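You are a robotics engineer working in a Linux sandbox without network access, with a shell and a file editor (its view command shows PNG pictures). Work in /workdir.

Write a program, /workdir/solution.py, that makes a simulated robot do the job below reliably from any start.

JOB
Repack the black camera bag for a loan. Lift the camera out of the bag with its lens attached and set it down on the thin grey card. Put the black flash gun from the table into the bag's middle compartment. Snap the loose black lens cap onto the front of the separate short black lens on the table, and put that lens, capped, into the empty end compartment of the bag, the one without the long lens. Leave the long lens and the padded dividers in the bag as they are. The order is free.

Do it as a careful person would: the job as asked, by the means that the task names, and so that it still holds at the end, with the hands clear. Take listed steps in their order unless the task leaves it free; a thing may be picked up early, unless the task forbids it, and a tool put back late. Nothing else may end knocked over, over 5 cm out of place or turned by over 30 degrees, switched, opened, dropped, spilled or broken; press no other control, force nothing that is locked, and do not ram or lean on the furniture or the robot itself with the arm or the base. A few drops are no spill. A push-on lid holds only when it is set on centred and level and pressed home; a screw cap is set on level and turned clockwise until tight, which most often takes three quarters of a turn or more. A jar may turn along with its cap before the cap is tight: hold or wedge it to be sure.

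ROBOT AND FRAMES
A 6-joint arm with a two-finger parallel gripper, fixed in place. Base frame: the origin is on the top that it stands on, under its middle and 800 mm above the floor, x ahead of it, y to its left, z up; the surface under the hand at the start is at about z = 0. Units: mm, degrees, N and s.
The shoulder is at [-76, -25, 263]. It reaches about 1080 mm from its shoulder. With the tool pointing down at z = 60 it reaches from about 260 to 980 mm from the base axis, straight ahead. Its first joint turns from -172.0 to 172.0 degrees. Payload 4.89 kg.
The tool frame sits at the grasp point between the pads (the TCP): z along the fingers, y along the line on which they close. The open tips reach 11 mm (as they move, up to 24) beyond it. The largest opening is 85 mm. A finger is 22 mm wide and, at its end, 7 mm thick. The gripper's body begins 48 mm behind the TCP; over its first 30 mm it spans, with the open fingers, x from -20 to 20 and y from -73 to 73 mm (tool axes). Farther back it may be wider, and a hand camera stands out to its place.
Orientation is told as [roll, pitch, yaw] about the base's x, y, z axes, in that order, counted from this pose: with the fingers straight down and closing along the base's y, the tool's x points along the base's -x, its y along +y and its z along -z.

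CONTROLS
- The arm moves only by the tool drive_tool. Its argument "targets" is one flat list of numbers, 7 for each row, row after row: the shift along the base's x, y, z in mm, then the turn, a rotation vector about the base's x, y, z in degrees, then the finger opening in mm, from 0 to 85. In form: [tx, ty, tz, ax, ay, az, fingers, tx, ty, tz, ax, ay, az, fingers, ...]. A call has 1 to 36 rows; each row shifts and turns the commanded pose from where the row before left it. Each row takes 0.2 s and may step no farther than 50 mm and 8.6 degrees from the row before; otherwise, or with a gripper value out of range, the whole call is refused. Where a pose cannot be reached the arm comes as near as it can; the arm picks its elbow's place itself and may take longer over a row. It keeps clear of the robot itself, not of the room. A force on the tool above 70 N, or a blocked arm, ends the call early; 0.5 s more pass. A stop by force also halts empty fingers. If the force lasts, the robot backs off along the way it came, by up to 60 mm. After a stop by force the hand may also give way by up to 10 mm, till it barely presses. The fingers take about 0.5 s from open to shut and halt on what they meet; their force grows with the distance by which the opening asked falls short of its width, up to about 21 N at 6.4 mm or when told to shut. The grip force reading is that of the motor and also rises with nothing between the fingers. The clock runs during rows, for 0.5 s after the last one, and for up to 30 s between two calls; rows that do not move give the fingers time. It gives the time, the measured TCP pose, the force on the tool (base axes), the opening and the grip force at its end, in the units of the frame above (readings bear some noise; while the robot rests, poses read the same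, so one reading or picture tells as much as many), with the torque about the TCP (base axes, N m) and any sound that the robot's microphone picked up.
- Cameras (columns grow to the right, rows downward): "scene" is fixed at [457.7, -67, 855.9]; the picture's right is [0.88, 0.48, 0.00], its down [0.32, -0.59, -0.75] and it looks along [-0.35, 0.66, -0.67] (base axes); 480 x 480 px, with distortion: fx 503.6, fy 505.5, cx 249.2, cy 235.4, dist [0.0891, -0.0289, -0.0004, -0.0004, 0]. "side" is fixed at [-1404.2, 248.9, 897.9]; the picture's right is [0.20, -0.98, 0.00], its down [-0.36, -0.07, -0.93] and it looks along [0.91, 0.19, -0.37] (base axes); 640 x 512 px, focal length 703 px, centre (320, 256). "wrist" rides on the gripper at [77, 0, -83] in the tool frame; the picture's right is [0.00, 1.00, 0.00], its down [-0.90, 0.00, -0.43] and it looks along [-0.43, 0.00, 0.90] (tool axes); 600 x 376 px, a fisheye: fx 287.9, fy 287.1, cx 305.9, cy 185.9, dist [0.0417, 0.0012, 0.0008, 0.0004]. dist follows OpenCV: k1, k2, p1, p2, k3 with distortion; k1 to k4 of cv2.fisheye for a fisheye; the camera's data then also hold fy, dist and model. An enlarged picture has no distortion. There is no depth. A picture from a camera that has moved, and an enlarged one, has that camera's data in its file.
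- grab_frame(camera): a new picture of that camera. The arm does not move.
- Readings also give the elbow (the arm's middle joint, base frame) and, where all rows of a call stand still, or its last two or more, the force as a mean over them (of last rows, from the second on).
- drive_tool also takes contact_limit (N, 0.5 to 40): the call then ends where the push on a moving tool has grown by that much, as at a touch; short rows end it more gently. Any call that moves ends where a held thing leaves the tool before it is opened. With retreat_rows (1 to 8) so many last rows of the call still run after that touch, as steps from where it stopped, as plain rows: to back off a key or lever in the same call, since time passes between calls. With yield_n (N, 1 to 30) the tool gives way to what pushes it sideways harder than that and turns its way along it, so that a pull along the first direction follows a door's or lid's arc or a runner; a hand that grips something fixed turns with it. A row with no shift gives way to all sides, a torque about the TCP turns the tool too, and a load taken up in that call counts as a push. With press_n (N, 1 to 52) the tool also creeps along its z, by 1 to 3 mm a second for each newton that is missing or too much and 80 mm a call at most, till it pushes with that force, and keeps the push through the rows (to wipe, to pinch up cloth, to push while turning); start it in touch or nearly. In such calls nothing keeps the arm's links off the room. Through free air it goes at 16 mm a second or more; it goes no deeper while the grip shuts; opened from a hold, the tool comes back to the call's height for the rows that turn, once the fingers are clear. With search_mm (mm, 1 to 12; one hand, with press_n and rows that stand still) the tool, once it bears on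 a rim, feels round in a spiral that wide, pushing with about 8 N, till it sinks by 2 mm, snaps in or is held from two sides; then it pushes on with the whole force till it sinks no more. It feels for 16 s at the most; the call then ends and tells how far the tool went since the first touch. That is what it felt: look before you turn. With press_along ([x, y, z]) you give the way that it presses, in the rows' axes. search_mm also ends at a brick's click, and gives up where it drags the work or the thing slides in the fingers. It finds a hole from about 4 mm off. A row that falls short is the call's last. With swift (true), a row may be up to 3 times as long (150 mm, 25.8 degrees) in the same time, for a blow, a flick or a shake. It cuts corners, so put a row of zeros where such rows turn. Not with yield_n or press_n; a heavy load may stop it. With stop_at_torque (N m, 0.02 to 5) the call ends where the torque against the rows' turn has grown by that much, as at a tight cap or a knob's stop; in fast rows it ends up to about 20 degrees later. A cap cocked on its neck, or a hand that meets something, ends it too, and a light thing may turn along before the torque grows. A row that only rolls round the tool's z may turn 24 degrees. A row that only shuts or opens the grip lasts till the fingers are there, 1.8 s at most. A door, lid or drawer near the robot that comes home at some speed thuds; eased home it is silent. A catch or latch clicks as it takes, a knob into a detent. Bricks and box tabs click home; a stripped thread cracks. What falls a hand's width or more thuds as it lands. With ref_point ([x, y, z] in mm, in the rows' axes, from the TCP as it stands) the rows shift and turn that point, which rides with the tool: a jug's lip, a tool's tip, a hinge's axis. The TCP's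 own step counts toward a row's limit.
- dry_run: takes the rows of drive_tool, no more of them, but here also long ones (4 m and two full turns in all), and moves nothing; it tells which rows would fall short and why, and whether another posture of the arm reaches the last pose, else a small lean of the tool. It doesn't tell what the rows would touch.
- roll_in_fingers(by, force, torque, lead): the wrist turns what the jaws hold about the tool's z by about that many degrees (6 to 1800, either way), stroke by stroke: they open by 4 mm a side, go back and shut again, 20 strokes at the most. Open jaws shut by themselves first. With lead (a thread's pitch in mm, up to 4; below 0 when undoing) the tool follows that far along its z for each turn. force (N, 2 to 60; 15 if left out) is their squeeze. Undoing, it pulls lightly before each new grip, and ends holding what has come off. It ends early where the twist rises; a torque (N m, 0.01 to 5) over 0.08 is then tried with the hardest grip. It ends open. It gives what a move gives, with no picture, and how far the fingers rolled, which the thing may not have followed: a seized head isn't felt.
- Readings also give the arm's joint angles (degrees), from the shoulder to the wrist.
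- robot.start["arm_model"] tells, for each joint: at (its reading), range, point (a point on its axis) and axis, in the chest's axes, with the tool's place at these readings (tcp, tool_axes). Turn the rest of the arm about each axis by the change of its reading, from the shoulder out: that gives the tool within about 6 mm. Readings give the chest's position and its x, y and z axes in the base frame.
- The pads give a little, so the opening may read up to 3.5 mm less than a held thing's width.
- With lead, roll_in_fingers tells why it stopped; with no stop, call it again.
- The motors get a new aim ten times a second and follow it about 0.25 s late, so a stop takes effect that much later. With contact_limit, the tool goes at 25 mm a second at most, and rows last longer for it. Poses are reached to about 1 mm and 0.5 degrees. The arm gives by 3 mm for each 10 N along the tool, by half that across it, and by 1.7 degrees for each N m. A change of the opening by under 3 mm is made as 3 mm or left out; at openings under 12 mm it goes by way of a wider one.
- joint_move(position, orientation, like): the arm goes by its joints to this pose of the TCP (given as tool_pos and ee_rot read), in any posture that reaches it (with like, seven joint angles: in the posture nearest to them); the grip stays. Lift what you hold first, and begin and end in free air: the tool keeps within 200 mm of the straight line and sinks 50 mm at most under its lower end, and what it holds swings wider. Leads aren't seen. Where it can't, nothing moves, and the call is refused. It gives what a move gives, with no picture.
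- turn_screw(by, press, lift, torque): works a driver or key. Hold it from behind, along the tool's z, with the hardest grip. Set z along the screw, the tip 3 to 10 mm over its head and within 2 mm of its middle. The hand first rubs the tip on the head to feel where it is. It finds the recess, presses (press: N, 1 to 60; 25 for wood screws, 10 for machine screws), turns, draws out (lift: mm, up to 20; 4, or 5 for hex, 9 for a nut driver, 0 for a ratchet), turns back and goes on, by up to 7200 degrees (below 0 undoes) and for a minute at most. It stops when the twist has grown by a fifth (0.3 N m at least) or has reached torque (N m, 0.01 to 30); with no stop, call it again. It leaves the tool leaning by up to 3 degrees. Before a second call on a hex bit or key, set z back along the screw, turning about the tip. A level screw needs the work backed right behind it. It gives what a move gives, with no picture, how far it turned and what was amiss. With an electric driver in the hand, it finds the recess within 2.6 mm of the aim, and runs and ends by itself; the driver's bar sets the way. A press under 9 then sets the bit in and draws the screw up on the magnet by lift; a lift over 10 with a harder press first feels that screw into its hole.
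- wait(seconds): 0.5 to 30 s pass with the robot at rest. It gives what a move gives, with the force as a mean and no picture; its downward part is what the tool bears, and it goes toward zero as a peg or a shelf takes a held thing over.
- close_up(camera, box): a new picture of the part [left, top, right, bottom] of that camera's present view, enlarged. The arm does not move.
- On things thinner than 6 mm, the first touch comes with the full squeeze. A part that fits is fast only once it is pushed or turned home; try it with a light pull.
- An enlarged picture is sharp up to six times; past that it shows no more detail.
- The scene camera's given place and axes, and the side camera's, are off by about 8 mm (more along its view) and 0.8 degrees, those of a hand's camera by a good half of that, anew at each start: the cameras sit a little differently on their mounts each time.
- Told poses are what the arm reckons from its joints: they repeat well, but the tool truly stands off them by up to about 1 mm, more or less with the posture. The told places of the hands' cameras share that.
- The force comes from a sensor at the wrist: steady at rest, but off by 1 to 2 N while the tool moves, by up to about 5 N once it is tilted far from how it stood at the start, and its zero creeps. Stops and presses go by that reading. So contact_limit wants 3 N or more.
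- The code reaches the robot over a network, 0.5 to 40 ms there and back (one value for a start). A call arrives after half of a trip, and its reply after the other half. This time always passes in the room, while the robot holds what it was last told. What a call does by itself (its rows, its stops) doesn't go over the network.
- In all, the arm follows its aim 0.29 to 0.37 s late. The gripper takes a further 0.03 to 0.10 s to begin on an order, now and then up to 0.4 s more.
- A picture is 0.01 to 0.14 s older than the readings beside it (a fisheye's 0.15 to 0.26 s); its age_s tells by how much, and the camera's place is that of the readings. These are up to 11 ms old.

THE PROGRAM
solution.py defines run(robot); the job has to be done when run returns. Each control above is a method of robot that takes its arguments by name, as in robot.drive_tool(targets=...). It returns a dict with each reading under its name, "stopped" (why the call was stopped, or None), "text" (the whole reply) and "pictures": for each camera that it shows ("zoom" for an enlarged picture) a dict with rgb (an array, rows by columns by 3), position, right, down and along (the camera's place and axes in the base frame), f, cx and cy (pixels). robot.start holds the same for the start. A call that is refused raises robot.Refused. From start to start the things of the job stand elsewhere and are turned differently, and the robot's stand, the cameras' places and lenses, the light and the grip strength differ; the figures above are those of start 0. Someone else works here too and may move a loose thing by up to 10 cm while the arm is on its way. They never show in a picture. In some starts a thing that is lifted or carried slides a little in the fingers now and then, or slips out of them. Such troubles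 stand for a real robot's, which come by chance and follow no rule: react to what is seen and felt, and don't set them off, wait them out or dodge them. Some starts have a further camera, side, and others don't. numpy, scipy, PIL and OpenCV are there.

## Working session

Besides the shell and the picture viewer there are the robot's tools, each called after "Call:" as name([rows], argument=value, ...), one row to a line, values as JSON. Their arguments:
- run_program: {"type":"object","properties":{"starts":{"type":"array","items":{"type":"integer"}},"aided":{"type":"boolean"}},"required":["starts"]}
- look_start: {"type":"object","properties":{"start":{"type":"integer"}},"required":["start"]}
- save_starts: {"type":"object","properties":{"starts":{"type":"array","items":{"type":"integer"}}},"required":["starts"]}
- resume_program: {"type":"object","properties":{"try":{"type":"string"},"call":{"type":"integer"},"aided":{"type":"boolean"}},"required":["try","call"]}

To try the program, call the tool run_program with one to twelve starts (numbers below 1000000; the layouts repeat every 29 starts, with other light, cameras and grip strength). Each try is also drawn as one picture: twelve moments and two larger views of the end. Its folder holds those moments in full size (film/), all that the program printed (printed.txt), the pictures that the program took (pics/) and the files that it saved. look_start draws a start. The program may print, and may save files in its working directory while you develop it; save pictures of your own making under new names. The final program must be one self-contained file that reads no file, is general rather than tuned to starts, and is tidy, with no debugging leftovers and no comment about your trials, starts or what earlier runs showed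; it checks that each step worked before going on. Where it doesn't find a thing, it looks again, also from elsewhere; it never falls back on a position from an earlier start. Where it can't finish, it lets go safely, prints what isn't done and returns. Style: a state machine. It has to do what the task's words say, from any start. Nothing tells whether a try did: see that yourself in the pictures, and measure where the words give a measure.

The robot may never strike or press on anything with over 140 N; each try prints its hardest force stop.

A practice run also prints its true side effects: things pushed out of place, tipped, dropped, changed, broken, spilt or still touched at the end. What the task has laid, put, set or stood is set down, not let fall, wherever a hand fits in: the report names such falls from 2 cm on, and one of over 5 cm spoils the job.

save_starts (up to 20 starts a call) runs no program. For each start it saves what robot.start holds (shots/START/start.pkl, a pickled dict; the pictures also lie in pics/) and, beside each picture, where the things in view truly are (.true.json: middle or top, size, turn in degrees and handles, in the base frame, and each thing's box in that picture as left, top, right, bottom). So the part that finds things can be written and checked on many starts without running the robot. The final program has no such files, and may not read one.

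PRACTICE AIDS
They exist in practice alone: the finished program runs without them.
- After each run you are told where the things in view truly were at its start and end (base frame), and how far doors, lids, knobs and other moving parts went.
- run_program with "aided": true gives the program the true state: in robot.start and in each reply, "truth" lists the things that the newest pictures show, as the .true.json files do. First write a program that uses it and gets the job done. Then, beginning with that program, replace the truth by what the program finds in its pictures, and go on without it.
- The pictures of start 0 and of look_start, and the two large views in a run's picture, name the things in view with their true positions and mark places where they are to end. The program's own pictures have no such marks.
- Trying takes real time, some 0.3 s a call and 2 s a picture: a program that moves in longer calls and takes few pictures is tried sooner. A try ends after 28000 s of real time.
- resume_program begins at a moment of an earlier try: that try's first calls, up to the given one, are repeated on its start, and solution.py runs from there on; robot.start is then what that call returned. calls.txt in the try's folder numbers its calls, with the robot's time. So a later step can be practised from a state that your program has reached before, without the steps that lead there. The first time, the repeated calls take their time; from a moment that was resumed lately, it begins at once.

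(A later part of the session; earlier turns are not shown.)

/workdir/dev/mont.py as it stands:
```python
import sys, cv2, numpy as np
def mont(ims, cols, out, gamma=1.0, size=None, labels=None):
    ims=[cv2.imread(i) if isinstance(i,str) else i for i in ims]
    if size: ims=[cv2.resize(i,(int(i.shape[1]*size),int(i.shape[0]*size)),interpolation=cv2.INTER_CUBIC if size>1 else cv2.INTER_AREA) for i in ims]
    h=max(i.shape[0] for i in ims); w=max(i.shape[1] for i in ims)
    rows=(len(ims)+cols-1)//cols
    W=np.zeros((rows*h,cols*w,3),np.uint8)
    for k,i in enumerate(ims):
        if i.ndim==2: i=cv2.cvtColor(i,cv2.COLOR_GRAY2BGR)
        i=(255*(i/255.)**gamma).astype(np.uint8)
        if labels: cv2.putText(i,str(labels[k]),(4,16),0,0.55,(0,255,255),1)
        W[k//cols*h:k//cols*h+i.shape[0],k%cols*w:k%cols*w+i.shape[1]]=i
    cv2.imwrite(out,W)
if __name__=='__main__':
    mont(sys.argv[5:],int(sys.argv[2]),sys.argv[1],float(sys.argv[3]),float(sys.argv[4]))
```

```bash
cd /workdir; python3 - <<'E'
import json,glob,pickle
for s in range(29):
    T={}
    for f in glob.glob(f'shots/{s}/pics/*.true.json'):
        for t in json.load(open(f))['things']: T[t['name']]=t
    if s==0:
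        for k,v in T.items(): print(k,{a:b for a,b in v.items() if a not in('name',)})
    st=pickle.load(open(f'shots/{s}/start.pkl','rb'))
    def c(n):
        t=T.get(n)
        if not t: return None
        p=t.get('centre') or t.get('top') or t.get('middle')
        return [int(p[0]),int(p[1]),t.get('turn')]
    print(s,[int(v) for v in st['tool_pos']],int(st['ee_rot'][2]),'cam',c('reflex camera'),'fl',c('flash gun'),'card',c('grey card'),'lens',c('fixed telephoto lens'),'cap',c('fifty-five millimetre lens cap'))
E
python3 dev/mont.py pics/m.png 5 0.7 0.55 $(for i in $(seq 0 28); do echo shots/$i/pics/000_wrist.png; done)
```

```text
reflex camera {'centre': [267.0, 805.0, 74.0], 'size': [123.0, 84.0, 70.0], 'yaw': -139.0, 'tilt': 90, 'foot_top_z': [12.0, 135.0], 'box': [353, 214, 379, 240]}
grey card {'centre': [52.0, 722.0, 1.0], 'size': [130.0, 180.0, 2.0], 'yaw': 179.0, 'tilt': 0, 'foot_top_z': [0.0, 2.0], 'box': [217, 227, 298, 290]}
flash gun {'centre': [2.0, 917.0, 30.0], 'size': [60.0, 38.0, 100.0], 'yaw': -56.0, 'tilt': 90, 'foot_top_z': [0.0, 60.0], 'box': [268, 179, 284, 216]}
fixed telephoto lens {'centre': [261.0, 385.0, 42.0], 'size': [60.0, 60.0, 84.0], 'yaw': 111.0, 'tilt': 0, 'foot_top_z': [0.0, 84.0], 'box': [257, 364, 293, 416]}
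0 [-162, 473, 444] 0 cam [267, 805, None] fl [2, 917, None] card [52, 722, None] lens [261, 385, None] cap None
1 [424, 354, 444] 0 cam [793, 416, None] fl [685, 682, None] card [463, 585, None] lens [519, 156, None] cap None
2 [336, 276, 448] 0 cam [267, 805, None] fl [2, 917, None] card [6, 704, None] lens [227, 419, None] cap None
3 [474, 188, 476] 0 cam [793, 416, None] fl [685, 682, None] card [509, 540, None] lens [491, 129, None] cap None
4 [192, 503, 438] 0 cam [267, 805, None] fl [2, 917, None] card [23, 704, None] lens [191, 417, None] cap None
5 [566, -65, 461] 0 cam [793, 416, None] fl [685, 682, None] card [524, 541, None] lens [457, 182, None] cap None
6 [113, 526, 428] 0 cam [267, 805, None] fl [2, 917, None] card [49, 536, None] lens [218, 387, None] cap [70, 400, None]
7 [475, 296, 470] 0 cam [758, 380, None] fl [649, 647, None] card [356, 414, None] lens [445, 86, None] cap None
8 [384, 285, 463] 0 cam [267, 805, None] fl [2, 917, None] card [50, 613, None] lens [212, 371, None] cap None
9 [-58, 439, 488] 0 cam [267, 805, None] fl [2, 917, None] card [28, 533, None] lens [255, 361, None] cap None
10 [268, 494, 484] 0 cam [793, 416, None] fl [685, 682, None] card [310, 414, None] lens [426, 169, None] cap None
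11 [433, -22, 465] 0 cam [793, 416, None] fl [685, 682, None] card [546, 553, None] lens [483, 158, None] cap None
12 [-253, 469, 454] 0 cam [267, 805, None] fl [2, 917, None] card [73, 566, None] lens [221, 396, None] cap None
13 [162, 482, 443] 0 cam [267, 855, None] fl [2, 967, None] card [7, 612, None] lens [257, 475, None] cap None
14 [560, -11, 502] 0 cam [855, -267, None] fl [967, -2, None] card [714, 59, None] lens [477, -251, None] cap None
15 [429, 360, 503] 0 cam [267, 805, None] fl [2, 917, None] card [-6, 631, None] lens [244, 423, None] cap None
16 [22, 560, 442] 0 cam [267, 855, None] fl [2, 967, None] card [71, 724, None] lens [262, 474, None] cap None
17 [447, 337, 483] 0 cam [793, 416, None] fl [685, 682, None] card [450, 552, None] lens [474, 163, None] cap None
18 [403, 196, 487] 0 cam [793, 416, None] fl [685, 682, None] card [392, 474, None] lens [507, 144, None] cap None
19 [270, 355, 474] 0 cam [267, 805, None] fl [2, 917, None] card [83, 755, None] lens [231, 419, None] cap None
20 [467, 134, 515] 0 cam [793, 416, None] fl [685, 682, None] card [485, 597, None] lens [480, 120, None] cap None
21 [507, 46, 481] 0 cam [758, 380, None] fl [649, 647, None] card [385, 452, None] lens [404, 123, None] cap None
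22 [446, -89, 484] 0 cam [793, 416, None] fl [685, 682, None] card [361, 482, None] lens [465, 129, None] cap None
23 [-47, 558, 418] 0 cam [267, 805, None] fl [2, 917, None] card [29, 636, None] lens [265, 416, None] cap None
24 [378, 244, 519] 0 cam [758, 380, None] fl [649, 647, None] card [479, 590, None] lens [441, 112, None] cap None
25 [125, 457, 507] 0 cam [758, 380, None] fl [649, 647, None] card [313, 423, None] lens [424, 138, None] cap None
26 [304, 455, 472] 0 cam [793, 416, None] fl [685, 682, None] card [310, 431, None] lens [466, 156, None] cap None
27 [551, -132, 471] 0 cam [793, 416, None] fl [685, 682, None] card [310, 428, None] lens [498, 181, None] cap None
28 [509, 95, 520] 0 cam [758, 380, None] fl [649, 647, None] card [385, 475, None] lens [438, 73, None] cap None
```

View /workdir/pics/m.png

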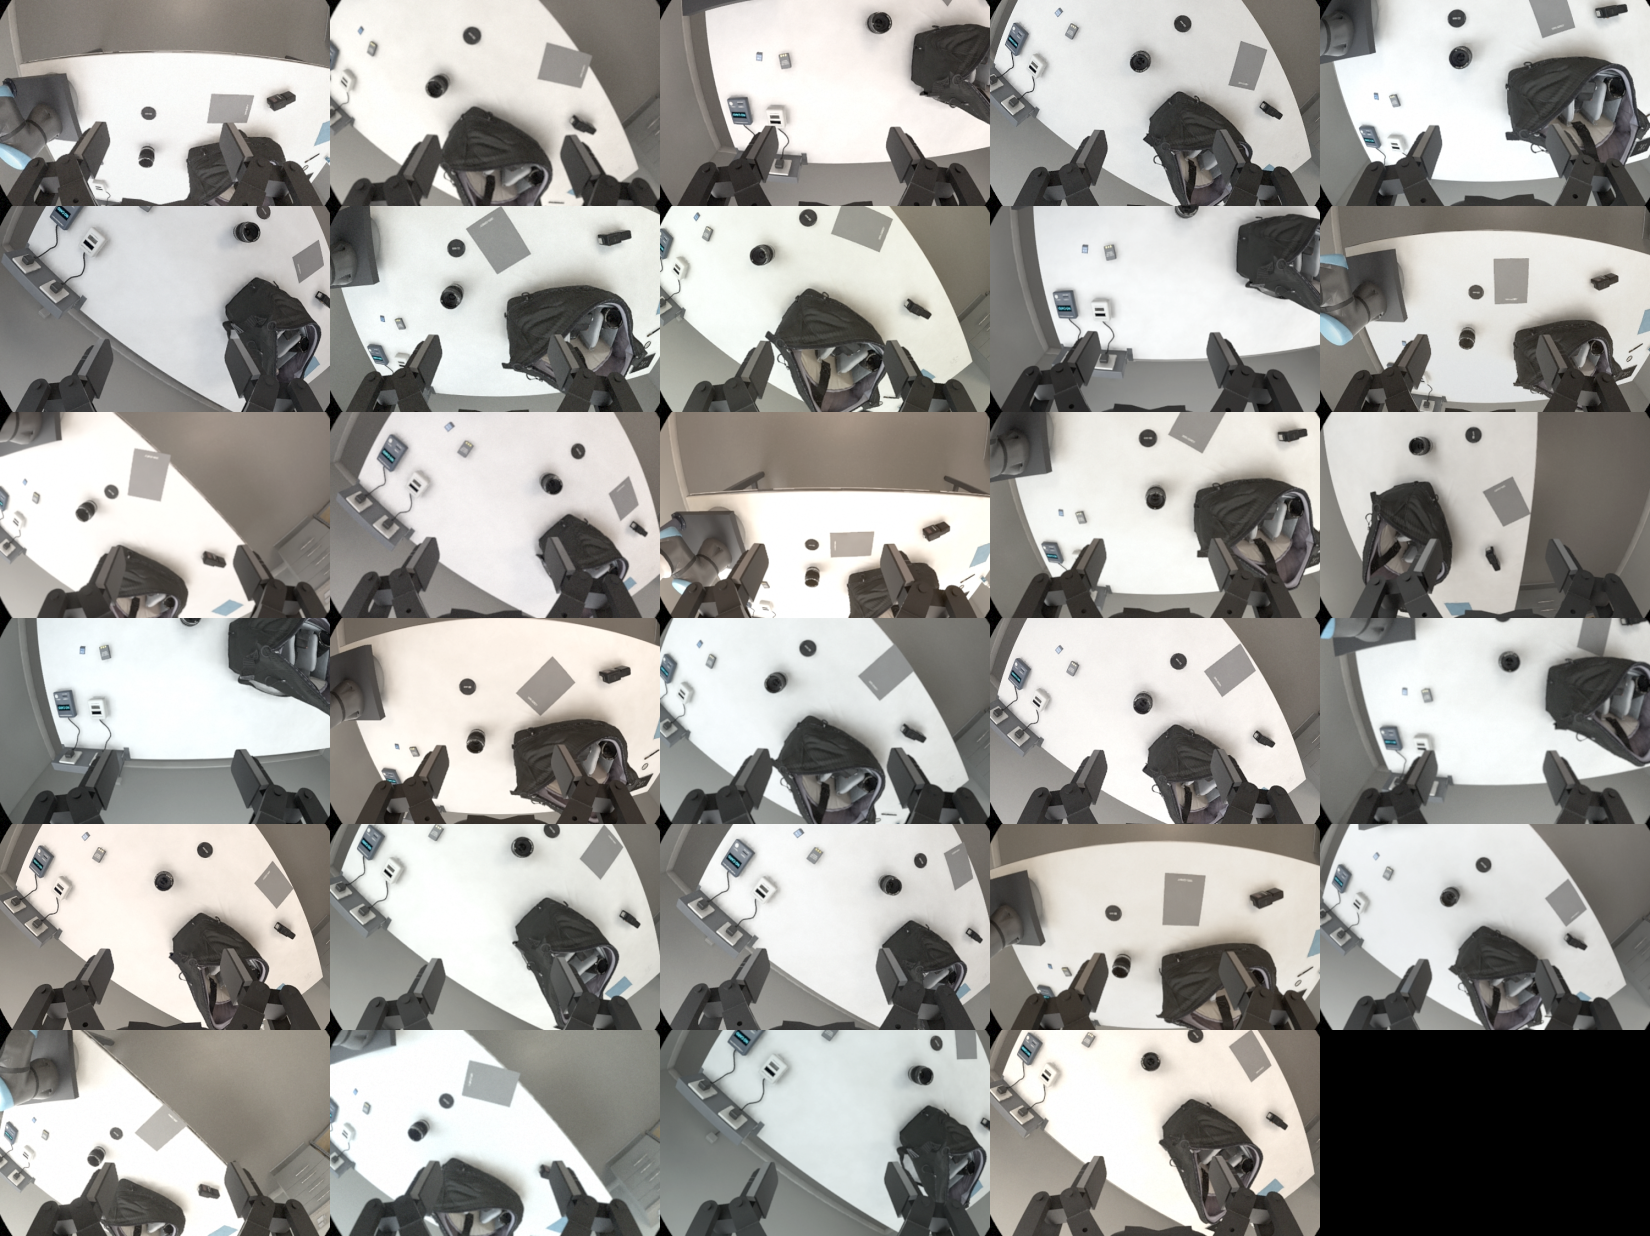

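```bash
cd /workdir; python3 - <<'E'
import pickle,sys,numpy as np
sys.path.insert(0,'dev')
from mont import mont
V=pickle.load(open('dev/views.pkl','rb'))
print(type(V),len(V), V[0].keys())
ims=[];lab=[]
for i,v in enumerate(V):
    p=v['pic'] if 'pic' in v else v
    ims.append(p['rgb'][...,::-1].copy()); lab.append(f"{i} {np.round(p['position']).astype(int)}")
mont(ims,5,'pics/m.png',0.55,0.55,lab)
for s in range(29):
    st=pickle.load(open(f'shots/{s}/start.pkl','rb')); c=st['pictures']['scene']; P=np.array(c['position']); a=np.array(c['along']); q=P-a*P[2]/a[2]
    print(s,np.round(P).astype(int),np.round(q[:2]).astype(int),round(np.degrees(np.arctan2(q[1],q[0]-60))),round(st['pictures']['wrist']['f']),st['pictures']['wrist']['rgb'].shape[:2],end=' | ')
E
```

```text
<class 'list'> 25 dict_keys(['tag', 'pic', 'pos', 'rot', 'opening', 'truth', 'c', 'A'])
0 [458 -67 856] [  3 776] 94 288 (376, 600) | 1 [ 781 -224  885] [465 514] 52 288 (376, 600) | 2 [783 307 874] [-84 648] 103 288 (376, 600) | 3 [ 641 -479 1243] [521 478] 46 288 (376, 600) | 4 [722 295 943] [-41 645] 99 288 (376, 600) | 5 [1041 -378 1234] [403 460] 53 288 (376, 600) | 6 [ 115 1298  847] [208 473] 73 288 (376, 600) | 7 [1006 -143  897] [345 382] 53 288 (376, 600) | 8 [769 353 975] [ -6 671] 96 288 (376, 600) | 9 [ 388 1284 1315] [ 22 458] 95 288 (376, 600) | 10 [ 942 -107  942] [292 548] 67 288 (376, 600) | 11 [1050  840  859] [454 207] 28 288 (376, 600) | 12 [538 206 958] [-13 715] 96 288 (376, 600) | 13 [763 657 946] [ 14 592] 94 288 (376, 600) | 14 [ 516 -752  907] [646  61] 6 288 (376, 600) | 15 [676 856 978] [ 42 467] 92 288 (376, 600) | 16 [ 839  250 1298] [ 38 680] 92 288 (376, 600) | 17 [1083   68  932] [376 419] 53 288 (376, 600) | 18 [ 458  276 1177] [549 352] 36 288 (376, 600) | 19 [815 600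 952] [ 47 546] 91 288 (376, 600) | 20 [1202 -586 1486] [405 411] 50 288 (376, 600) | 21 [ 826 -227  949] [389 426] 52 288 (376, 600) | 22 [ 816 -100 1023] [410 431] 51 288 (376, 600) | 23 [835 591 911] [-77 534] 104 288 (376, 600) | 24 [ 744 -277  935] [404 479] 54 288 (376, 600) | 25 [890 -90 936] [252 525] 70 288 (376, 600) | 26 [ 505 -381  815] [473 648] 58 288 (376, 600) | 27 [1053 -136  923] [337 376] 54 288 (376, 600) | 28 [ 765 -175 1029] [407 404] 49 288 (376, 600) | 
```

View /workdir/pics/m.png

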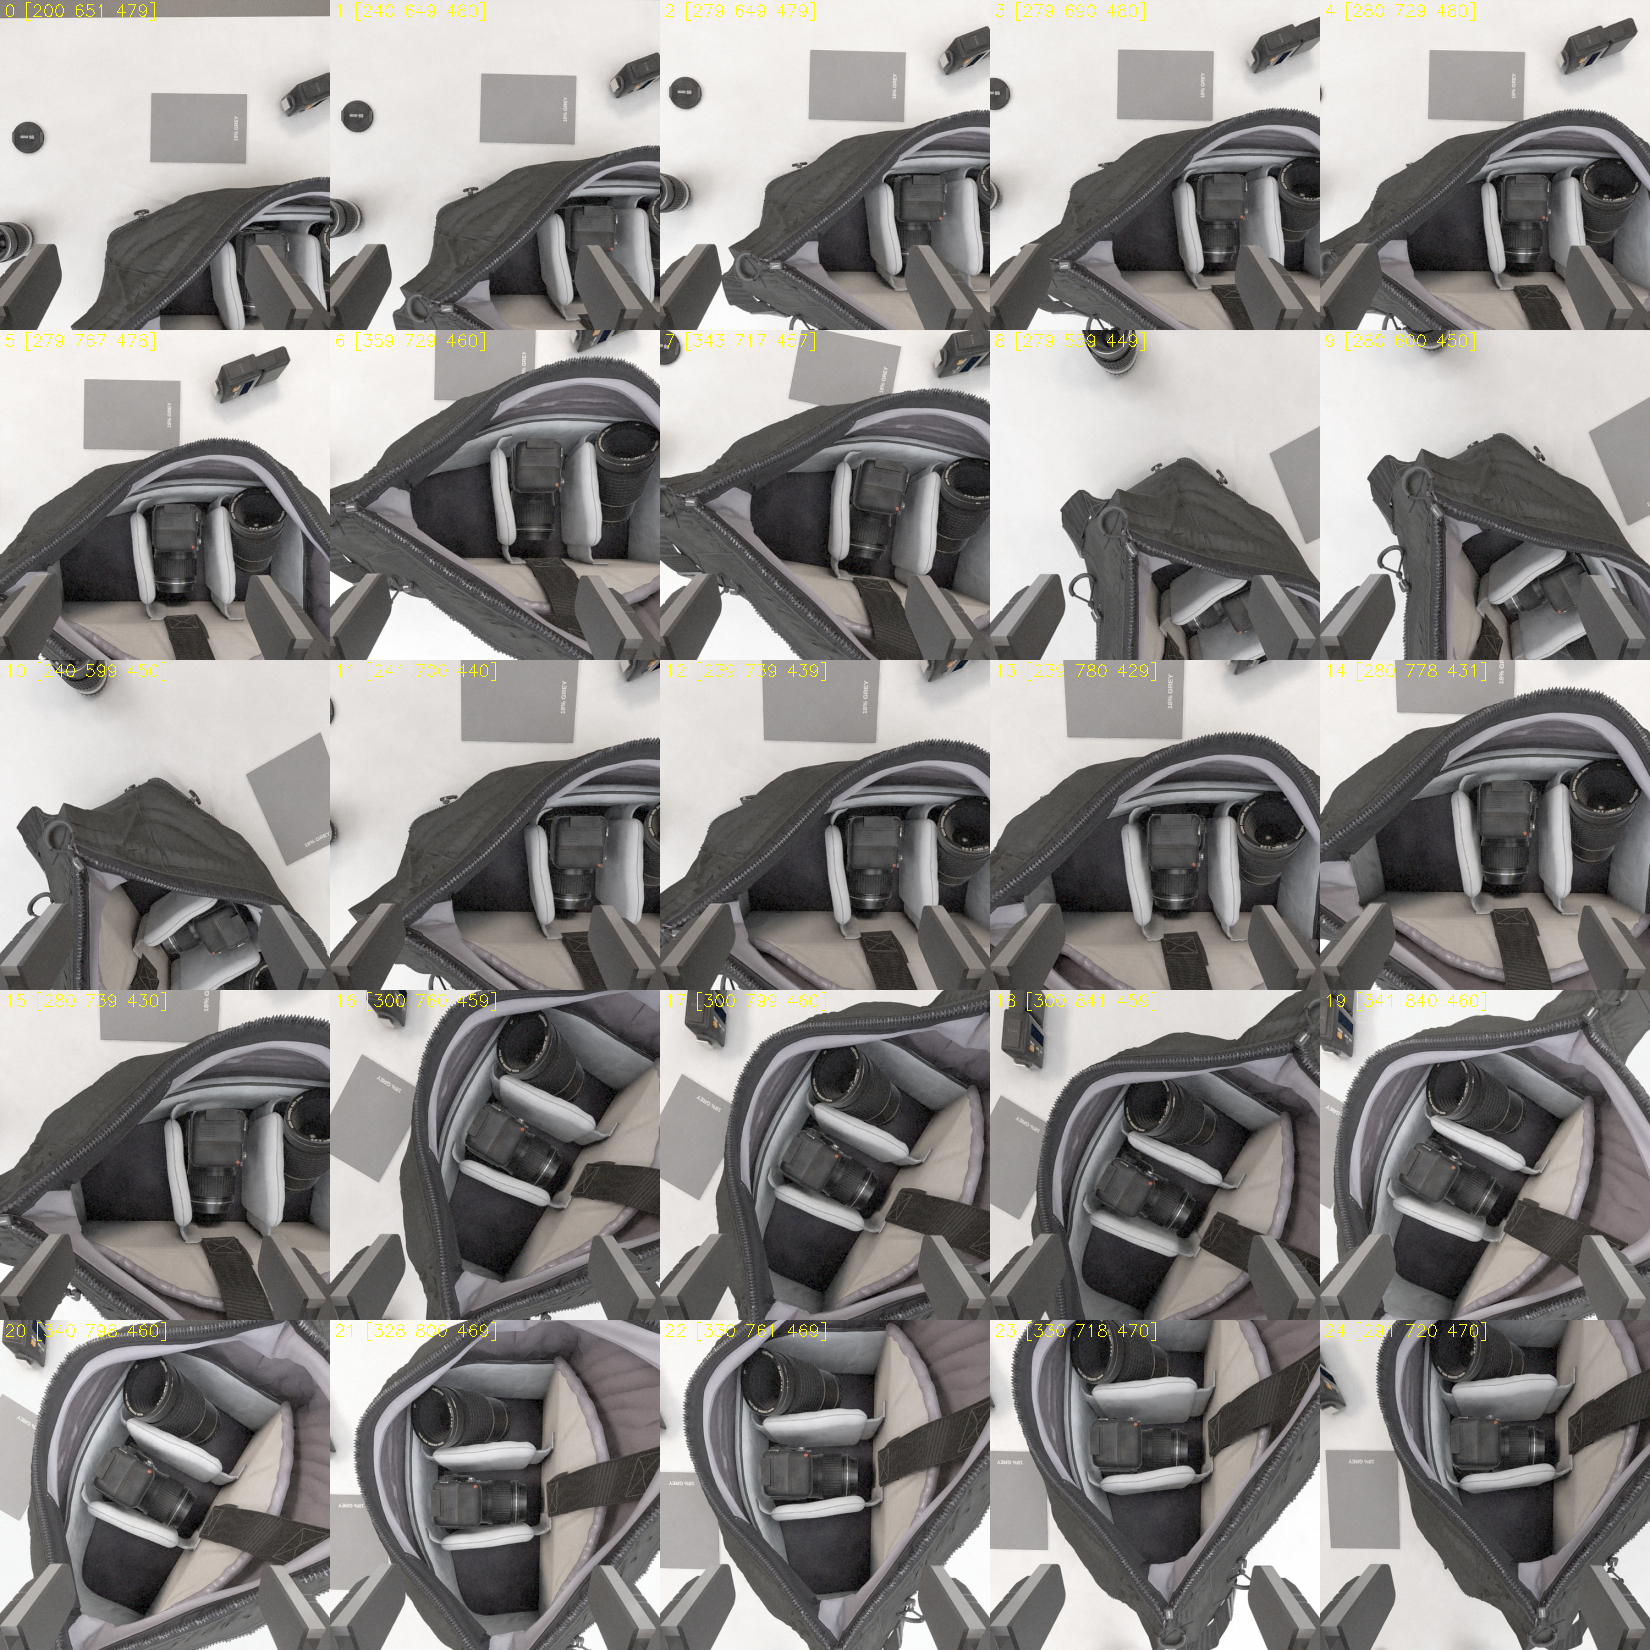

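```bash
cd /workdir; cat dev/t6.py; echo ------; cat dev/t8.py; echo -----; cat dev/t2.py | head -70; cat runs/009_start0/printed.txt | cut -c1-220 | head -50
```

```text
from geo import *
from scipy.optimize import minimize
P=np.vstack([cloud(),dividers()]); P=P[(abs(P[:,0]-320)<130)&(abs(P[:,1]-740)<150)]
def worst(d,n=3): return sorted(d.items(),key=lambda kv:kv[1])[:n]
def ev(x,tipz,lam,zb,dl=0,w=66,roll=0):
    # x: lens foot x,y, yaw
    R=Rz(x[2])@Rx(roll)@Ry(-lam-dl)@R0; ax=Rz(x[2])@Rx(roll)@Ry(-dl)@np.array([0,0,1.]); foot=np.array([x[0],x[1],zb])
    p=foot+ax*(tipz-12)-19*R[:,2]
    d={k:float(v.min()) for k,v in hand((P-p)@R,w).items()}
    h=(P-foot)@ax; r=np.linalg.norm(P-foot-h[:,None]*ax,axis=1); d['lens']=float(ext(r-31,h-44,44).min())
    return {k:round(v,1) for k,v in d.items()},p,R
def soft(d): v=np.array(list(d.values())); return -np.log(np.exp(-v/1.5).sum())*1.5
if __name__=='__main__':
  for tipz in (62,70,78):
    for lam in (8,12,16,20):
        s=min((minimize(lambda x:-soft(ev(x,tipz,lam,12)[0]),x0,method='Nelder-Mead',options=dict(initial_simplex=np.vstack([x0,x0+np.diag([8,-6,10])]),maxfev=90)) for x0 in (np.array([325,695,-70.]),np.array([325,690,-100.]),np.array([325,690,-55.]))),key=lambda s:s.fun)
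        print(tipz,lam,s.x.round(),round(-s.fun,1),worst(ev(s.x,tipz,lam,12)[0],4))
  tipz,lam=70,14; x0=np.array([325,693,-70.,0])
  for zb in range(22,240,15):
    f=lambda x:-min(12,soft(ev(x,tipz,lam,zb,x[3],61)[0]))+.004*((x-x0)**2).sum()
    s=minimize(f,x0,method='Nelder-Mead',options=dict(initial_simplex=np.vstack([x0,x0+np.diag([5,5,6,4])]),maxfev=150)); x0=s.x
    d,p,R=ev(s.x,tipz,lam,zb,s.x[3],61); print(zb,s.x.round(),worst(d),p.round(),round(kin(p+[0,50,0],R)[0]))
------
from geo import *
P=np.vstack([cloud(),dividers()])
def worst(d,n=3): return sorted(d.items(),key=lambda kv:kv[1])[:n]
lam=25
for wall,xw,sg in (('back',394,1),('front',221,-1)):
  for camside in ('head','foot'):
    for beta in (0,8,15,22):
        al=math.radians(lam+beta); ell,t=75,42
        u=ell*math.cos(al)-t*math.sin(al); v=ell*math.sin(al)+t*math.cos(al)
        uw=max(112*math.cos(al)+4*math.sin(al),123*math.cos(al)-17*math.sin(al))
        tip=np.array([xw-sg*(uw-u+2),0,12+v]); tip[1]=797+(tip[0]-250)*.07
        yaw=0 if (sg==1)==(camside=='head') else 180
        R=Ry(-sg*beta)@Rz(yaw+4)@R0
        for up in range(0,30):
            p=tip+[0,0,up]-23*R[:,2]; d=clear(P,p,R,40)
            if d['coupler']>-1: break
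        d.pop('coupler')
        print(wall,camside,beta,tip.round(),'hover',up,worst(d),np.round(kin(p,R)),round(kin(p+[0,50,170],R)[0]))
-----
import sys; sys.path.insert(0,'dev')
from lib import *; from mont import mont
from scipy.optimize import least_squares
L=[e for r in ('004','005') for e in pickle.load(open(f'runs/{r}_start0/log.pkl','rb')) if e['tag']=='bag']
V=[]
for e in L:
    if all(np.linalg.norm(e['pic']['position']-v['pic']['position'])>20 or np.abs(e['rot']-v['rot']).max()>.2 for v in V): V.append(e)
print(len(V))
sift=cv2.SIFT_create(3000,contrastThreshold=0.015)
for e in V:
    g=(255*(cv2.cvtColor(e['pic']['rgb'],cv2.COLOR_RGB2GRAY)/255.)**.55).astype(np.uint8)
    kp,e['d']=sift.detectAndCompute(cv2.GaussianBlur(g,(0,0),.7),None); e['k']=np.array([k.pt for k in kp])-0.25
def cam(e,x):
    p=e['pic']; A=np.stack([p['right'],p['down'],p['along']],1)
    return p['position']+e['rot']@x[:3], A@Rot.from_rotvec(x[3:6],degrees=True).as_matrix()
def rays(e,k,x):
    p=e['pic']; c,A=cam(e,x); d=np.c_[(k[:,0]+OFF-p['cx'])/p['f'],(k[:,1]+OFF-p['cy'])/p['f'],np.ones(len(k))]@A.T
    return c,d/np.linalg.norm(d,axis=1,keepdims=True)
OFF=0.5
M=[]
bf=cv2.BFMatcher()
for i in range(len(V)):
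    for j in range(i):
        m=[a for a,b in bf.knnMatch(V[i]['d'],V[j]['d'],2) if a.distance<.65*b.distance]
        if len(m)>8: M.append((i,j,V[i]['k'][[a.queryIdx for a in m]],V[j]['k'][[a.trainIdx for a in m]]))
def tri(i,j,a,b,x):
    c1,d1=rays(V[i],a,x); c2,d2=rays(V[j],b,x); n=np.cross(d1,d2); nn=np.linalg.norm(n,axis=1)
    t=(np.cross(c2-c1,d2)*n).sum(1)/nn**2
    return (n@(c2-c1))/nn, c1+d1*t[:,None], t
x=np.zeros(6)
for thr in (15,4,1.5):
    K=[]
    for i,j,a,b in M:
        r,P,t=tri(i,j,a,b,x); ok=(abs(r)<thr)&(t>150)&(P[:,2]>-40)&(P[:,2]<310)
        if ok.sum()>4: K.append((i,j,a[ok],b[ok]))
    f=lambda x: np.concatenate([ (lambda q:q[0]/q[2]*300)(tri(*m,x)) for m in K])
    s=least_squares(f,x,loss='soft_l1',f_scale=.3); x=s.x; print(x.round(2),np.median(abs(s.fun)),len(s.fun))
P=np.concatenate([tri(*m,x)[1] for m in K if np.linalg.norm(V[m[0]]['pic']['position']-V[m[1]]['pic']['position'])>70])
c=P[(abs(P[:,0]-52)<70)&(abs(P[:,1]-722)<95)]; print('card z',np.median(c[:,2]),len(c))
for e in V: e['c'],e['A']=cam(e,x); del e['d'],e['k']
pickle.dump(V,open('dev/views.pkl','wb'))
STOP stopped in row 2: the force on the tool  []
touch 4 16.4 pos [261.2, 389.1, 103.7] rot [-0.1, 0.0, 0.0] F [0.2, 0.0, 1.1] T [0.01, 0.01, 0.0] open 59.9 20.6 ["stopped in row 2: the force on the tool changed by as much as was asked; the commanded pose now lies on t
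[261.0, 389.0, 86.0] 0 [84.0, 89.0] [261.0, 385.0, 42.0] [0.0, 84.0]
STOP stopped in row 1: the force on the tool  []
20 [261.5 385.6 112. ] ['mean force: [-2.08, -2.31, 16.4]'] None
35 [262.4 386.1 111.8] ['mean force: [-3.8, -2.51, 31.76]'] None
50 [263.1 386.6 112. ] ['mean force: [-4.7, -3.73, 47.57]'] None
[263.0, 391.0, 86.0] 0 [84.0, 89.0] [261.0, 385.0, 42.0] [0.0, 84.0]
STOP stopped in row 3: the force on the tool  []
touch 3 37.5 pos [261.3, 387.8, 103.6] rot [0.1, 0.0, 0.0] F [0.0, -0.5, 0.8] T [0.06, -0.05, 0.01] open 59.9 20.9 ['mean force: [-1.39, -2.27, 9.95]', "stopped in row 3: the force on the tool changed by as much as was a
[263.0, 388.0, 86.0] 0 [84.0, 89.0] [261.0, 385.0, 42.0] [0.0, 84.0]
STOP stopped in row 1: the force on the tool  []
20 [261.4 385.3 112.1] ['mean force: [-2.94, -1.99, 16.65]'] None
35 [262.4 385.9 111.9] ['mean force: [-3.98, -3.23, 32.7]'] None
50 [263.3 386.6 111.7] ['mean force: [-5.11, -3.92, 47.64]'] None
[266.0, 390.0, 86.0] 0 [84.0, 89.0] [261.0, 385.0, 42.0] [0.0, 84.0]
STOP stopped in row 3: the force on the tool  []
touch 2.2 59.3 pos [260.6, 386.7, 103.4] rot [0.2, 0.2, 0.0] F [-0.2, 0.4, 0.4] T [-0.04, -0.06, 0.01] open 59.9 20.6 ['mean force: [-1.87, -1.22, 7.36]', "stopped in row 3: the force on the tool changed by as much as wa
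[265.0, 387.0, 86.0] 0 [84.0, 89.0] [261.0, 385.0, 42.0] [0.0, 84.0]
STOP stopped in row 1: the force on the tool  []
20 [262.  385.8 112.1] ['mean force: [-2.28, -2.38, 16.43]'] None
35 [262.8 386.8 112. ] ['mean force: [-3.14, -4.31, 31.95]'] None
50 [263.7 387.3 111.5] ['mean force: [-4.9, -4.06, 47.33]'] None
[267.0, 389.0, 86.0] 0 [84.0, 89.0] [261.0, 385.0, 42.0] [0.0, 84.0]
STOP stopped in row 3: the force on the tool  []
touch 1.5 80.5 pos [260.6, 386.8, 103.1] rot [-0.2, -0.1, 0.0] F [-0.4, -0.7, 0.9] T [0.05, 0.0, -0.02] open 59.9 20.8 ['mean force: [-1.85, -2.07, 7.8]', "stopped in row 3: the force on the tool changed by as much as wa
[266.0, 387.0, 86.0] 0 [84.0, 89.0] [261.0, 385.0, 42.0] [0.0, 84.0]
STOP stopped in row 1: the force on the tool  []
20 [261.6 385.5 112.5] ['mean force: [-2.66, -3.41, 17.43]'] None
35 [261.8 385.8 112.4] ['mean force: [-3.14, -5.09, 31.9]'] None
50 [262.3 386.4 112.4] ['mean force: [-5.28, -7.52, 47.83]'] None
[267.0, 388.0, 86.0] 0 [84.0, 89.0] [261.0, 385.0, 42.0] [0.0, 84.0]
STOP stopped in row 3: the force on the tool  []
touch 0.8 102.0 pos [261.4, 385.3, 102.7] rot [0.0, -0.3, 0.0] F [-0.8, 0.0, 1.0] T [0.0, -0.11, 0.01] open 59.9 21.1 ['mean force: [-1.98, -0.64, 7.07]', "stopped in row 3: the force on the tool changed by as much as wa
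[268.0, 386.0, 86.0] 0 [84.0, 89.0] [261.0, 385.0, 42.0] [0.0, 84.0]
STOP stopped in row 1: the force on the tool  []
20 [261.1 385.3 112.5] ['mean force: [-2.55, -3.49, 17.53]'] None
35 [261.6 385.6 112.5] ['mean force: [-4.88, -5.94, 32.37]'] None
50 [262.1 386.3 112.4] ['mean force: [-5.36, -7.73, 47.79]'] None
[270.0, 387.0, 86.0] 0 [84.0, 89.0] [261.0, 385.0, 42.0] [0.0, 84.0]
```

```bash
cd /workdir; cat > dev/lib2.py <<'E'
import numpy as np, cv2, pickle, math
from scipy.spatial.transform import Rotation as Rot
R0 = np.diag([-1.0, 1.0, -1.0])
CAM = np.array([77., 0, -83.])
def axes(yaw, lean=0.): return Rot.from_euler('ZY', [yaw, lean], degrees=True).as_matrix() @ R0
def rpy(e): return Rot.from_euler('xyz', e, degrees=True).as_matrix() @ R0
def Rz(a): return Rot.from_euler('z', a, degrees=True).as_matrix()
def azim(p): return math.degrees(math.atan2(p[1], p[0]-60))
def kin(p, R):
    a = R[:, 2]; W = np.asarray(p) - 242*a; w = W[:2] - [60, 0]; r = np.linalg.norm(w)
    t = math.atan2(w[1], w[0]) - math.asin(min(1, 134/r))
    u = np.array([math.cos(t), math.sin(t), 0]); n = np.array([-u[1], u[0], 0])
    z5 = np.cross(n, a); z5 /= np.linalg.norm(z5)
    P = W + 100*z5 - [60, 0, 263]
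    D = math.hypot(P @ u, P[2]); x = R[:, 0]
    return 817 - D, math.degrees(t), math.degrees(math.atan2(-np.cross(x, z5) @ a, x @ z5))
def px(pic, P):
    P = np.atleast_2d(P) - pic['position']
    x, y, z = P @ pic['right'], P @ pic['down'], P @ pic['along']
    if pic.get('model') == 'fisheye':
        r = np.hypot(x, y); t = np.arctan2(r, z); k = pic['dist']
        s = t*(1+k[0]*t**2+k[1]*t**4+k[2]*t**6+k[3]*t**8)/np.maximum(r, 1e-9); x, y = x*s, y*s
    else:
        x, y = x/z, y/z
        if 'dist' in pic:
            k = pic['dist']; r2 = x*x+y*y; s = 1+k[0]*r2+k[1]*r2*r2; x, y = x*s, y*s
    return np.stack([pic['f']*x+pic['cx'], pic.get('fy', pic['f'])*y+pic['cy']], 1)
def boxat(pic, P, h):
    u, v = px(pic, P)[0]; H, W = pic['rgb'].shape[:2]
    u = min(max(u, h), W-h); v = min(max(v, h), H-h)
    return [int(u-h), int(v-h), int(u+h), int(v+h)]
class Arm:
    def __init__(s, robot):
        s.r = robot; s.last = robot.start; s.g = 85.; s.truth = {}; s.log = []
        s.yaw = s.last['ee_rot'][2]; s.lean = 0.; s.sync(); s.note(robot.start)
    def note(s, r):
        for t in r.get('truth', []): s.truth[t['name']] = t
    def sync(s): s.p = s.pos(); s.R = s.rot()
    def pos(s): return np.array(s.last['tool_pos'], float)
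    def rot(s): return rpy(s.last['ee_rot'])
    def go(s, p=None, yaw=None, lean=None, g=None, step=45., hold=0, **kw):
        p = s.p if p is None else np.array(p, float); yaw = s.yaw if yaw is None else yaw; lean = s.lean if lean is None else lean; g = s.g if g is None else g
        n = max(1, math.ceil(np.linalg.norm(p-s.p)/step), math.ceil(math.hypot(yaw-s.yaw, lean-s.lean)/min(7.5, step/4)))
        rows = []; R = s.R
        for i in range(1, n+1):
            Q = axes(s.yaw+(yaw-s.yaw)*i/n, s.lean+(lean-s.lean)*i/n)
            rows.append([*((p-s.p)/n), *Rot.from_matrix(Q@R.T).as_rotvec(degrees=True), g]); R = Q
        rows += [[0]*6+[g]]*hold
        s.p, s.R, s.yaw, s.lean, s.g = p, R, yaw, lean, g
        while rows:
            r = s.last = s.r.drive_tool(targets=[float(v) for row in rows[:36] for v in row], **kw); rows = rows[36:]
            if r['stopped'] or 'out of reach' in r['text']:
                if 'contact_limit' not in kw or not r['stopped']: print('STOP', str(r['stopped'])[:60], [l[:80] for l in r['text'].split('\n') if 'reach' in l], p.round())
                s.sync(); e = Rot.from_matrix(s.R@R0).as_euler('ZYX', degrees=True); s.yaw = yaw+(e[0]-yaw+180)%360-180; s.lean = e[1]; return r
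        return r
    def err(s): return (s.pos()-s.p).round(1).tolist(), Rot.from_matrix(s.rot()@s.R.T).as_rotvec(degrees=True).round(1).tolist()
    def grip(s, g, n=1):
        s.g = g; s.last = s.r.drive_tool(targets=[0,0,0,0,0,0,g]*n); return s.last
    def show(s, tag=''):
        r = s.last; print(tag, r['tool_pos'], 'F', r['contact_force'], 'T', r['torque'], 'w', r['opening'], [l for l in r['text'].split('\n') if l.startswith('heard')])
    def snap(s, tag='', zoom=None, cam='wrist'):
        r = s.r.close_up(camera=cam, box=zoom) if zoom else s.r.grab_frame(camera=cam)
        pic = r['pictures']['zoom' if zoom else cam]; s.note(r)
        s.log.append(dict(tag=tag, pic=pic, pos=s.pos(), rot=s.rot(), opening=s.last['opening'], truth=dict(s.truth)))
        return pic
    def save(s): pickle.dump(s.log, open('log.pkl', 'wb'))
    def view(s, c, yaw, lean):
        return s.go(np.array(c, float) - axes(yaw, lean) @ CAM, yaw, lean, hold=2)
    def at(s, name): return np.array(s.truth[name]['centre'], float)
CAP, LENS, FLASH, CARD, REFLEX = 'fifty-five millimetre lens cap', 'fixed telephoto lens', 'flash gun', 'grey card', 'reflex camera'
E
cat > dev/d1.py <<'E'
def run(robot):
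    a = Arm(robot)
    c = robot.start['pictures']['scene']; P = np.array(c['position']); d = np.array(c['along']); az = azim(P - d*P[2]/d[2])
    a.go([a.p[0], a.p[1], 520])
    for da, dy in ((-10, -90), (15, -90), (-35, -90)):
        t = math.radians(az+da); T = np.array([60+620*math.cos(t), 620*math.sin(t), 640]); yaw = az+da+dy
        a.view(T - 120*axes(yaw)[:, 0], yaw, 25); a.snap('survey'); print(a.err())
    cam = a.at(REFLEX); th = a.truth[REFLEX]['yaw']+139; th = (th+180) % 360-180
    B = lambda x, y, z: np.array([cam[0], cam[1], 0]) + Rz(th) @ [x-267, y-805, z]
    if CAP not in a.truth:
        a.view(B(100, 450, 450), th, 25); a.snap('find')
    cap = a.at(CAP); lens = a.at(LENS); y0 = azim(cap)-15
    def hover(T, top, yaw, h=75, off=55, lean=0):
        return a.go(np.array([T[0], T[1], top+h]) - off*axes(yaw)[:, 0], yaw, lean, hold=2)
    mid = (cap+lens)/2
    for dy, h, lean in ((-120, 330, 10), (0, 300, 10), (120, 330, 10)):
        hover(mid, 0, y0+dy, h, 60, lean); a.snap('cal'); print(a.err())
    for dy in (120, 30, -60):
        hover(cap, 5, y0+dy, 125); a.snap('cap'); print(a.err())
    a.snap('capz', boxat(a.log[-1]['pic'], cap, 60))
    hover(lens, 84, y0-60, 85); p = a.snap('lens'); a.snap('lensz', boxat(p, lens, 90))
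    a.go([a.p[0], a.p[1], 380])
    card = a.at(CARD); hover(card, 0, azim(card)-110, 340, 60, 10); a.snap('card')
    fl = a.at(FLASH); y = th-69; R = axes(y, 25)
    a.go(np.array([fl[0], fl[1], 45]) - 150*R[:, 2] + [0, 0, 80], y, 25, hold=2); a.snap('flash')
    a.go(np.array([fl[0], fl[1], 45]) - 130*R[:, 2], y, 25, hold=2); a.snap('flash')
    a.go(B(50, 760, 360), th-80, 25)
    a.view(B(280, 750, 500), th-80, 25); a.snap('bag0')
    a.view(B(320, 780, 470), th-80, 25); a.snap('bag')
    a.snap('bagz', boxat(a.log[-1]['pic'], B(290, 805, 135), 60))
    a.save()
E
cat dev/lib2.py dev/d1.py > solution.py
```

```text
(no output)
```

Call:
run_program(starts=[0,10,13], aided=true)

```text
start 0: the program ran to its end; ended at 49 s after 38 calls; force stops 0; side effects: none; picture: runs/011_start0/film.png
truly, at the start (base frame, mm): reflex camera middle [267.0, 805.0, 74.0], turned -139.0 degrees; grey card middle [52.0, 722.0, 1.0], turned 179.0 degrees; flash gun middle [2.0, 917.0, 30.0], turned -56.0 degrees; fixed telephoto lens middle [261.0, 385.0, 42.0], turned 111.0 degrees
truly, at the end (base frame, mm): reflex camera middle [267.0, 805.0, 74.0], turned -139.0 degrees; grey card middle [52.0, 722.0, 1.0], turned 179.0 degrees; flash gun middle [2.0, 917.0, 30.0], turned -56.0 degrees; fixed telephoto lens middle [261.0, 385.0, 42.0], turned 111.0 degrees; right bag compartment top [328.0, 667.0, 12.0], turned -90.0 degrees; zip pull middle [341.0, 593.0, 231.0], turned -84.0 degrees; tablet strap middle [422.0, 813.0, 196.0], its own corners [[389.0, 824.0, 128.0], [393.0, 779.0, 128.0], [449.0, 801.0, 259.0], [460.0, 842.0, 268.0]], 55% lying open; zip pull middle [416.0, 641.0, 205.0], turned -70.0 degrees; camera bag middle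 [335.0, 819.0, 138.0]; card door middle [244.0, 797.0, 136.0], turned to -0.0 degrees (shut 0.0, open 120.0); battery door latch middle [290.0, 766.0, 118.0], slid to 0.0 (shut 0.0, open 4.0); battery door middle [268.0, 764.0, 115.0], turned to 0.0 degrees (shut 0.0, open 110.0); camera power switch middle [290.0, 827.0, 118.0], turned to 0.0 degrees (shut 0.0, open 35.0); shutter button middle [288.0, 830.0, 118.0], slid to -0.0 (shut 0.0, open 2.0); mode dial middle [252.0, 831.0, 102.0], turned to 0.0 degrees (shut 0.0, open 180.0); right padded divider middle [324.0, 758.0, 78.0], turned -90.0 degrees
truly, parts that move: card door turns from 0 (shut) to 120 (open) degrees: -0 at the start, -0 to -0 on the way, -0 at the end; battery door turns from 0 (shut) to 110 (open) degrees: 0 at the start, 0 to 0 on the way, 0 at the end; focus ring turns from 0 (shut) to 150 (open) degrees: 0 at the start, 0 to 0 on the way, 0 at the end; fixed telephoto aperture ring turns from 0 (shut) to 45 (open) degrees: 0 at the start, 0 to 0 on the way, 0 at the end; right divider tab turns from -70 (shut) to 70 (open) degrees: 0 at the start, 0 to 0 on the way, 0 at the end; flash lock wheel turns from 0 (shut) to 120 (open) degrees: 0 at the start, 0 to 0 on the way, 0 at the end; left divider tab turns from -70 (shut) to 70 (open) degrees: -1.3 at the start, -1.3 to -1.3 on the way, -1.3 at the end; zoom sleeve slides from 0 (shut) to -30 (open) mm: -0 at the start, -0 to -0 on the way, -0 at the end
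([0.0, 0.2, -0.4], [0.1, -0.0, 0.2])
([-0.6, 0.2, -0.4], [0.2, -0.0, -0.0])
([-0.1, -1.1, -0.2], [-0.1, -0.0, 0.1])
STOP None ['out of reach, approached as far as the arm can: row 7 (row 7: the arm would meet'] [207. 349. 330.]
([0.0, 0.0, 0.0], [0.0, 0.0, 0.0])
([-0.8, 0.4, -1.0], [-0.4, -0.2, -0.0])
STOP None ['out of reach, approached as far as the arm can: row 16 (row 16: the arm would me'] [107. 378. 330.]
([0.0, 0.0, 0.0], [0.0, 0.0, 0.0])
([-0.1, -0.5, -0.1], [0.0, 0.0, -0.1])
([0.3, -0.7, -0.3], [-0.1, -0.2, 0.0])
([0.2, -0.8, 0.0], [0.0, -0.1, 0.1])

start 10: the program ran to its end; ended at 48 s after 38 calls; force stops 0; side effects: none; picture: runs/011_start10/film.png
truly, at the start (base frame, mm): reflex camera middle [793.0, 416.0, 74.0], turned 176.0 degrees; grey card middle [310.0, 414.0, 1.0], turned -102.0 degrees; flash gun middle [685.0, 682.0, 30.0], turned -101.0 degrees; fixed telephoto lens middle [426.0, 169.0, 42.0], turned -152.0 degrees; right bag compartment top [739.0, 275.0, 12.0], turned -135.0 degrees
truly, at the end (base frame, mm): reflex camera middle [793.0, 416.0, 74.0], turned 176.0 degrees; grey card middle [310.0, 414.0, 1.0], turned -102.0 degrees; flash gun middle [685.0, 682.0, 30.0], turned -101.0 degrees; fixed telephoto lens middle [426.0, 169.0, 42.0], turned -152.0 degrees; right bag compartment top [739.0, 275.0, 12.0], turned -135.0 degrees; tablet strap middle [908.0, 312.0, 196.0], its own corners [[894.0, 343.0, 128.0], [864.0, 309.0, 128.0], [919.0, 284.0, 259.0], [956.0, 306.0, 268.0]], 55% lying open; zip pull middle [696.0, 214.0, 231.0], turned -129.0 degrees; zip pull middle [783.0, 194.0, 205.0], turned -115.0 degrees; camera bag middle [851.0, 378.0, 138.0]; card door middle [771.0, 427.0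, 136.0], turned to -0.0 degrees (shut 0.0, open 120.0); battery door latch middle [782.0, 372.0, 118.0], slid to 0.0 (shut 0.0, open 4.0); battery door middle [765.0, 386.0, 115.0], turned to 0.0 degrees (shut 0.0, open 110.0); camera power switch middle [825.0, 415.0, 118.0], turned to 0.0 degrees (shut 0.0, open 35.0); shutter button middle [826.0, 419.0, 118.0], slid to -0.0 (shut 0.0, open 2.0); mode dial middle [801.0, 445.0, 102.0], turned to 0.0 degrees (shut 0.0, open 180.0); right padded divider middle [801.0, 343.0, 78.0], turned -135.0 degrees
truly, parts that move: focus ring turns from 0 (shut) to 150 (open) degrees: 0 at the start, 0 to 0 on the way, 0 at the end; fixed telephoto aperture ring turns from 0 (shut) to 45 (open) degrees: 0 at the start, 0 to 0 on the way, 0 at the end; battery door turns from 0 (shut) to 110 (open) degrees: 0 at the start, 0 to 0 on the way, 0 at the end; right divider tab turns from -70 (shut) to 70 (open) degrees: 0 at the start, 0 to 0 on the way, 0 at the end; card door turns from 0 (shut) to 120 (open) degrees: -0 at the start, -0 to -0 on the way, -0 at the end; mode dial turns from 0 (shut) to 180 (open) degrees: 0 at the start, 0 to 0 on the way, 0 at the end; flash battery door turns from 0 (shut) to 120 (open) degrees: -0 at the start, -0 to -0 on the way, -0 at the end; flash lock wheel turns from 0 (shut) to 120 (open) degrees: 0 at the start, 0 to 0 on the way, 0 at the end
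([-0.2, 0.3, -0.1], [-0.1, 0.0, 0.1])
([-0.5, -0.5, -0.1], [0.1, 0.1, -0.0])
([0.3, -1.2, -0.0], [0.3, -0.0, -0.2])
([0.2, -1.0, 0.5], [0.1, 0.2, -0.2])
([-0.1, -1.2, 0.3], [-0.3, 0.1, -0.2])
([-0.7, -1.1, 0.8], [-0.1, 0.1, -0.1])
([-0.9, -1.6, 0.3], [-0.0, -0.2, -0.0])
([0.3, -1.0, 0.5], [-0.1, 0.1, -0.0])
([0.1, -1.2, 0.5], [0.1, -0.1, 0.1])

start 13: the program ran to its end; ended at 48 s after 38 calls; force stops 0; side effects: none; picture: runs/011_start13/film.png
truly, at the start (base frame, mm): reflex camera middle [267.0, 855.0, 74.0], turned -139.0 degrees; grey card middle [7.0, 612.0, 1.0], turned 63.0 degrees; flash gun middle [2.0, 967.0, 30.0], turned -56.0 degrees; fixed telephoto lens middle [257.0, 475.0, 42.0], turned 83.0 degrees; zip pull middle [341.0, 643.0, 231.0], turned -84.0 degrees; focus ring middle [257.0, 475.0, 51.0], turned to 0.0 degrees (shut 0.0, open 150.0); zip pull middle [416.0, 691.0, 205.0], turned -70.0 degrees; zip pull middle [212.0, 670.0, 60.0], turned -169.0 degrees; zip pull middle [290.0, 610.0, 49.0], turned -91.0 degrees; fixed telephoto aperture ring middle [257.0, 475.0, 13.0], turned to 0.0 degrees (shut 0.0, open 45.0)
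truly, at the end (base frame, mm): reflex camera middle [267.0, 855.0, 74.0], turned -139.0 degrees; grey card middle [7.0, 612.0, 1.0], turned 63.0 degrees; flash gun middle [2.0, 967.0, 30.0], turned -56.0 degrees; fixed telephoto lens middle [257.0, 475.0, 42.0], turned 83.0 degrees; right bag compartment top [328.0, 717.0, 12.0], turned -90.0 degrees; tablet strap middle [422.0, 863.0, 196.0], its own corners [[389.0, 874.0, 128.0], [393.0, 829.0, 128.0], [449.0, 851.0, 259.0], [460.0, 892.0, 268.0]], 55% lying open; zip pull middle [341.0, 643.0, 231.0], turned -84.0 degrees; zip pull middle [416.0, 691.0, 205.0], turned -70.0 degrees; camera bag middle [335.0, 869.0, 138.0]; card door middle [244.0, 847.0, 136.0], turned to -0.0 degrees (shut 0.0, open 120.0); battery door latch middle [291.0, 816.0, 118.0], slid to 0.0 (shut 0.0, open 4.0); battery door middle [268.0, 814.0, 115.0], turned to 0.0 degrees (shut 0.0, open 110.0); camera power switch middle [290.0, 877.0, 118.0], turned to 0.0 degrees (shut 0.0, open 35.0); shutter button middle [288.0, 880.0, 118.0], slid to -0.0 (shut 0.0, open 2.0); mode dial middle [252.0, 881.0, 102.0], turned to 0.0 degrees (shut 0.0, open 180.0); right padded divider middle [324.0, 808.0, 78.0], turned -90.0 degrees
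truly, parts that move: focus ring turns from 0 (shut) to 150 (open) degrees: 0 at the start, 0 to 0 on the way, 0 at the end; fixed telephoto aperture ring turns from 0 (shut) to 45 (open) degrees: 0 at the start, 0 to 0 on the way, 0 at the end; battery door turns from 0 (shut) to 110 (open) degrees: 0 at the start, 0 to 0 on the way, 0 at the end; right divider tab turns from -70 (shut) to 70 (open) degrees: 0 at the start, 0 to 0 on the way, 0 at the end; card door turns from 0 (shut) to 120 (open) degrees: -0 at the start, -0 to -0 on the way, -0 at the end; flash lock wheel turns from 0 (shut) to 120 (open) degrees: 0 at the start, 0 to 0 on the way, 0 at the end; flash battery door turns from 0 (shut) to 120 (open) degrees: -0 at the start, -0 to -0 on the way, -0 at the end; flash head turns from 0 (shut) to 90 (open) degrees: 0 at the start, 0 to 0 on the way, 0 at the end
([-0.1, -0.3, 0.5], [-0.0, -0.1, -0.1])
([0.0, 0.2, 0.2], [0.1, -0.1, 0.0])
([1.3, 0.1, 0.1], [-0.2, 0.0, -0.1])
([0.0, 0.4, 0.7], [-0.1, 0.1, 0.0])
([0.2, 0.1, 0.5], [-0.1, 0.0, -0.3])
([1.1, 1.0, 1.3], [-0.1, -0.1, -0.1])
([1.0, 0.1, 0.6], [-0.0, 0.1, -0.3])
([1.0, 0.5, 0.1], [-0.2, 0.3, 0.1])
([0.4, -0.2, 0.2], [0.1, 0.2, -0.1])
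```

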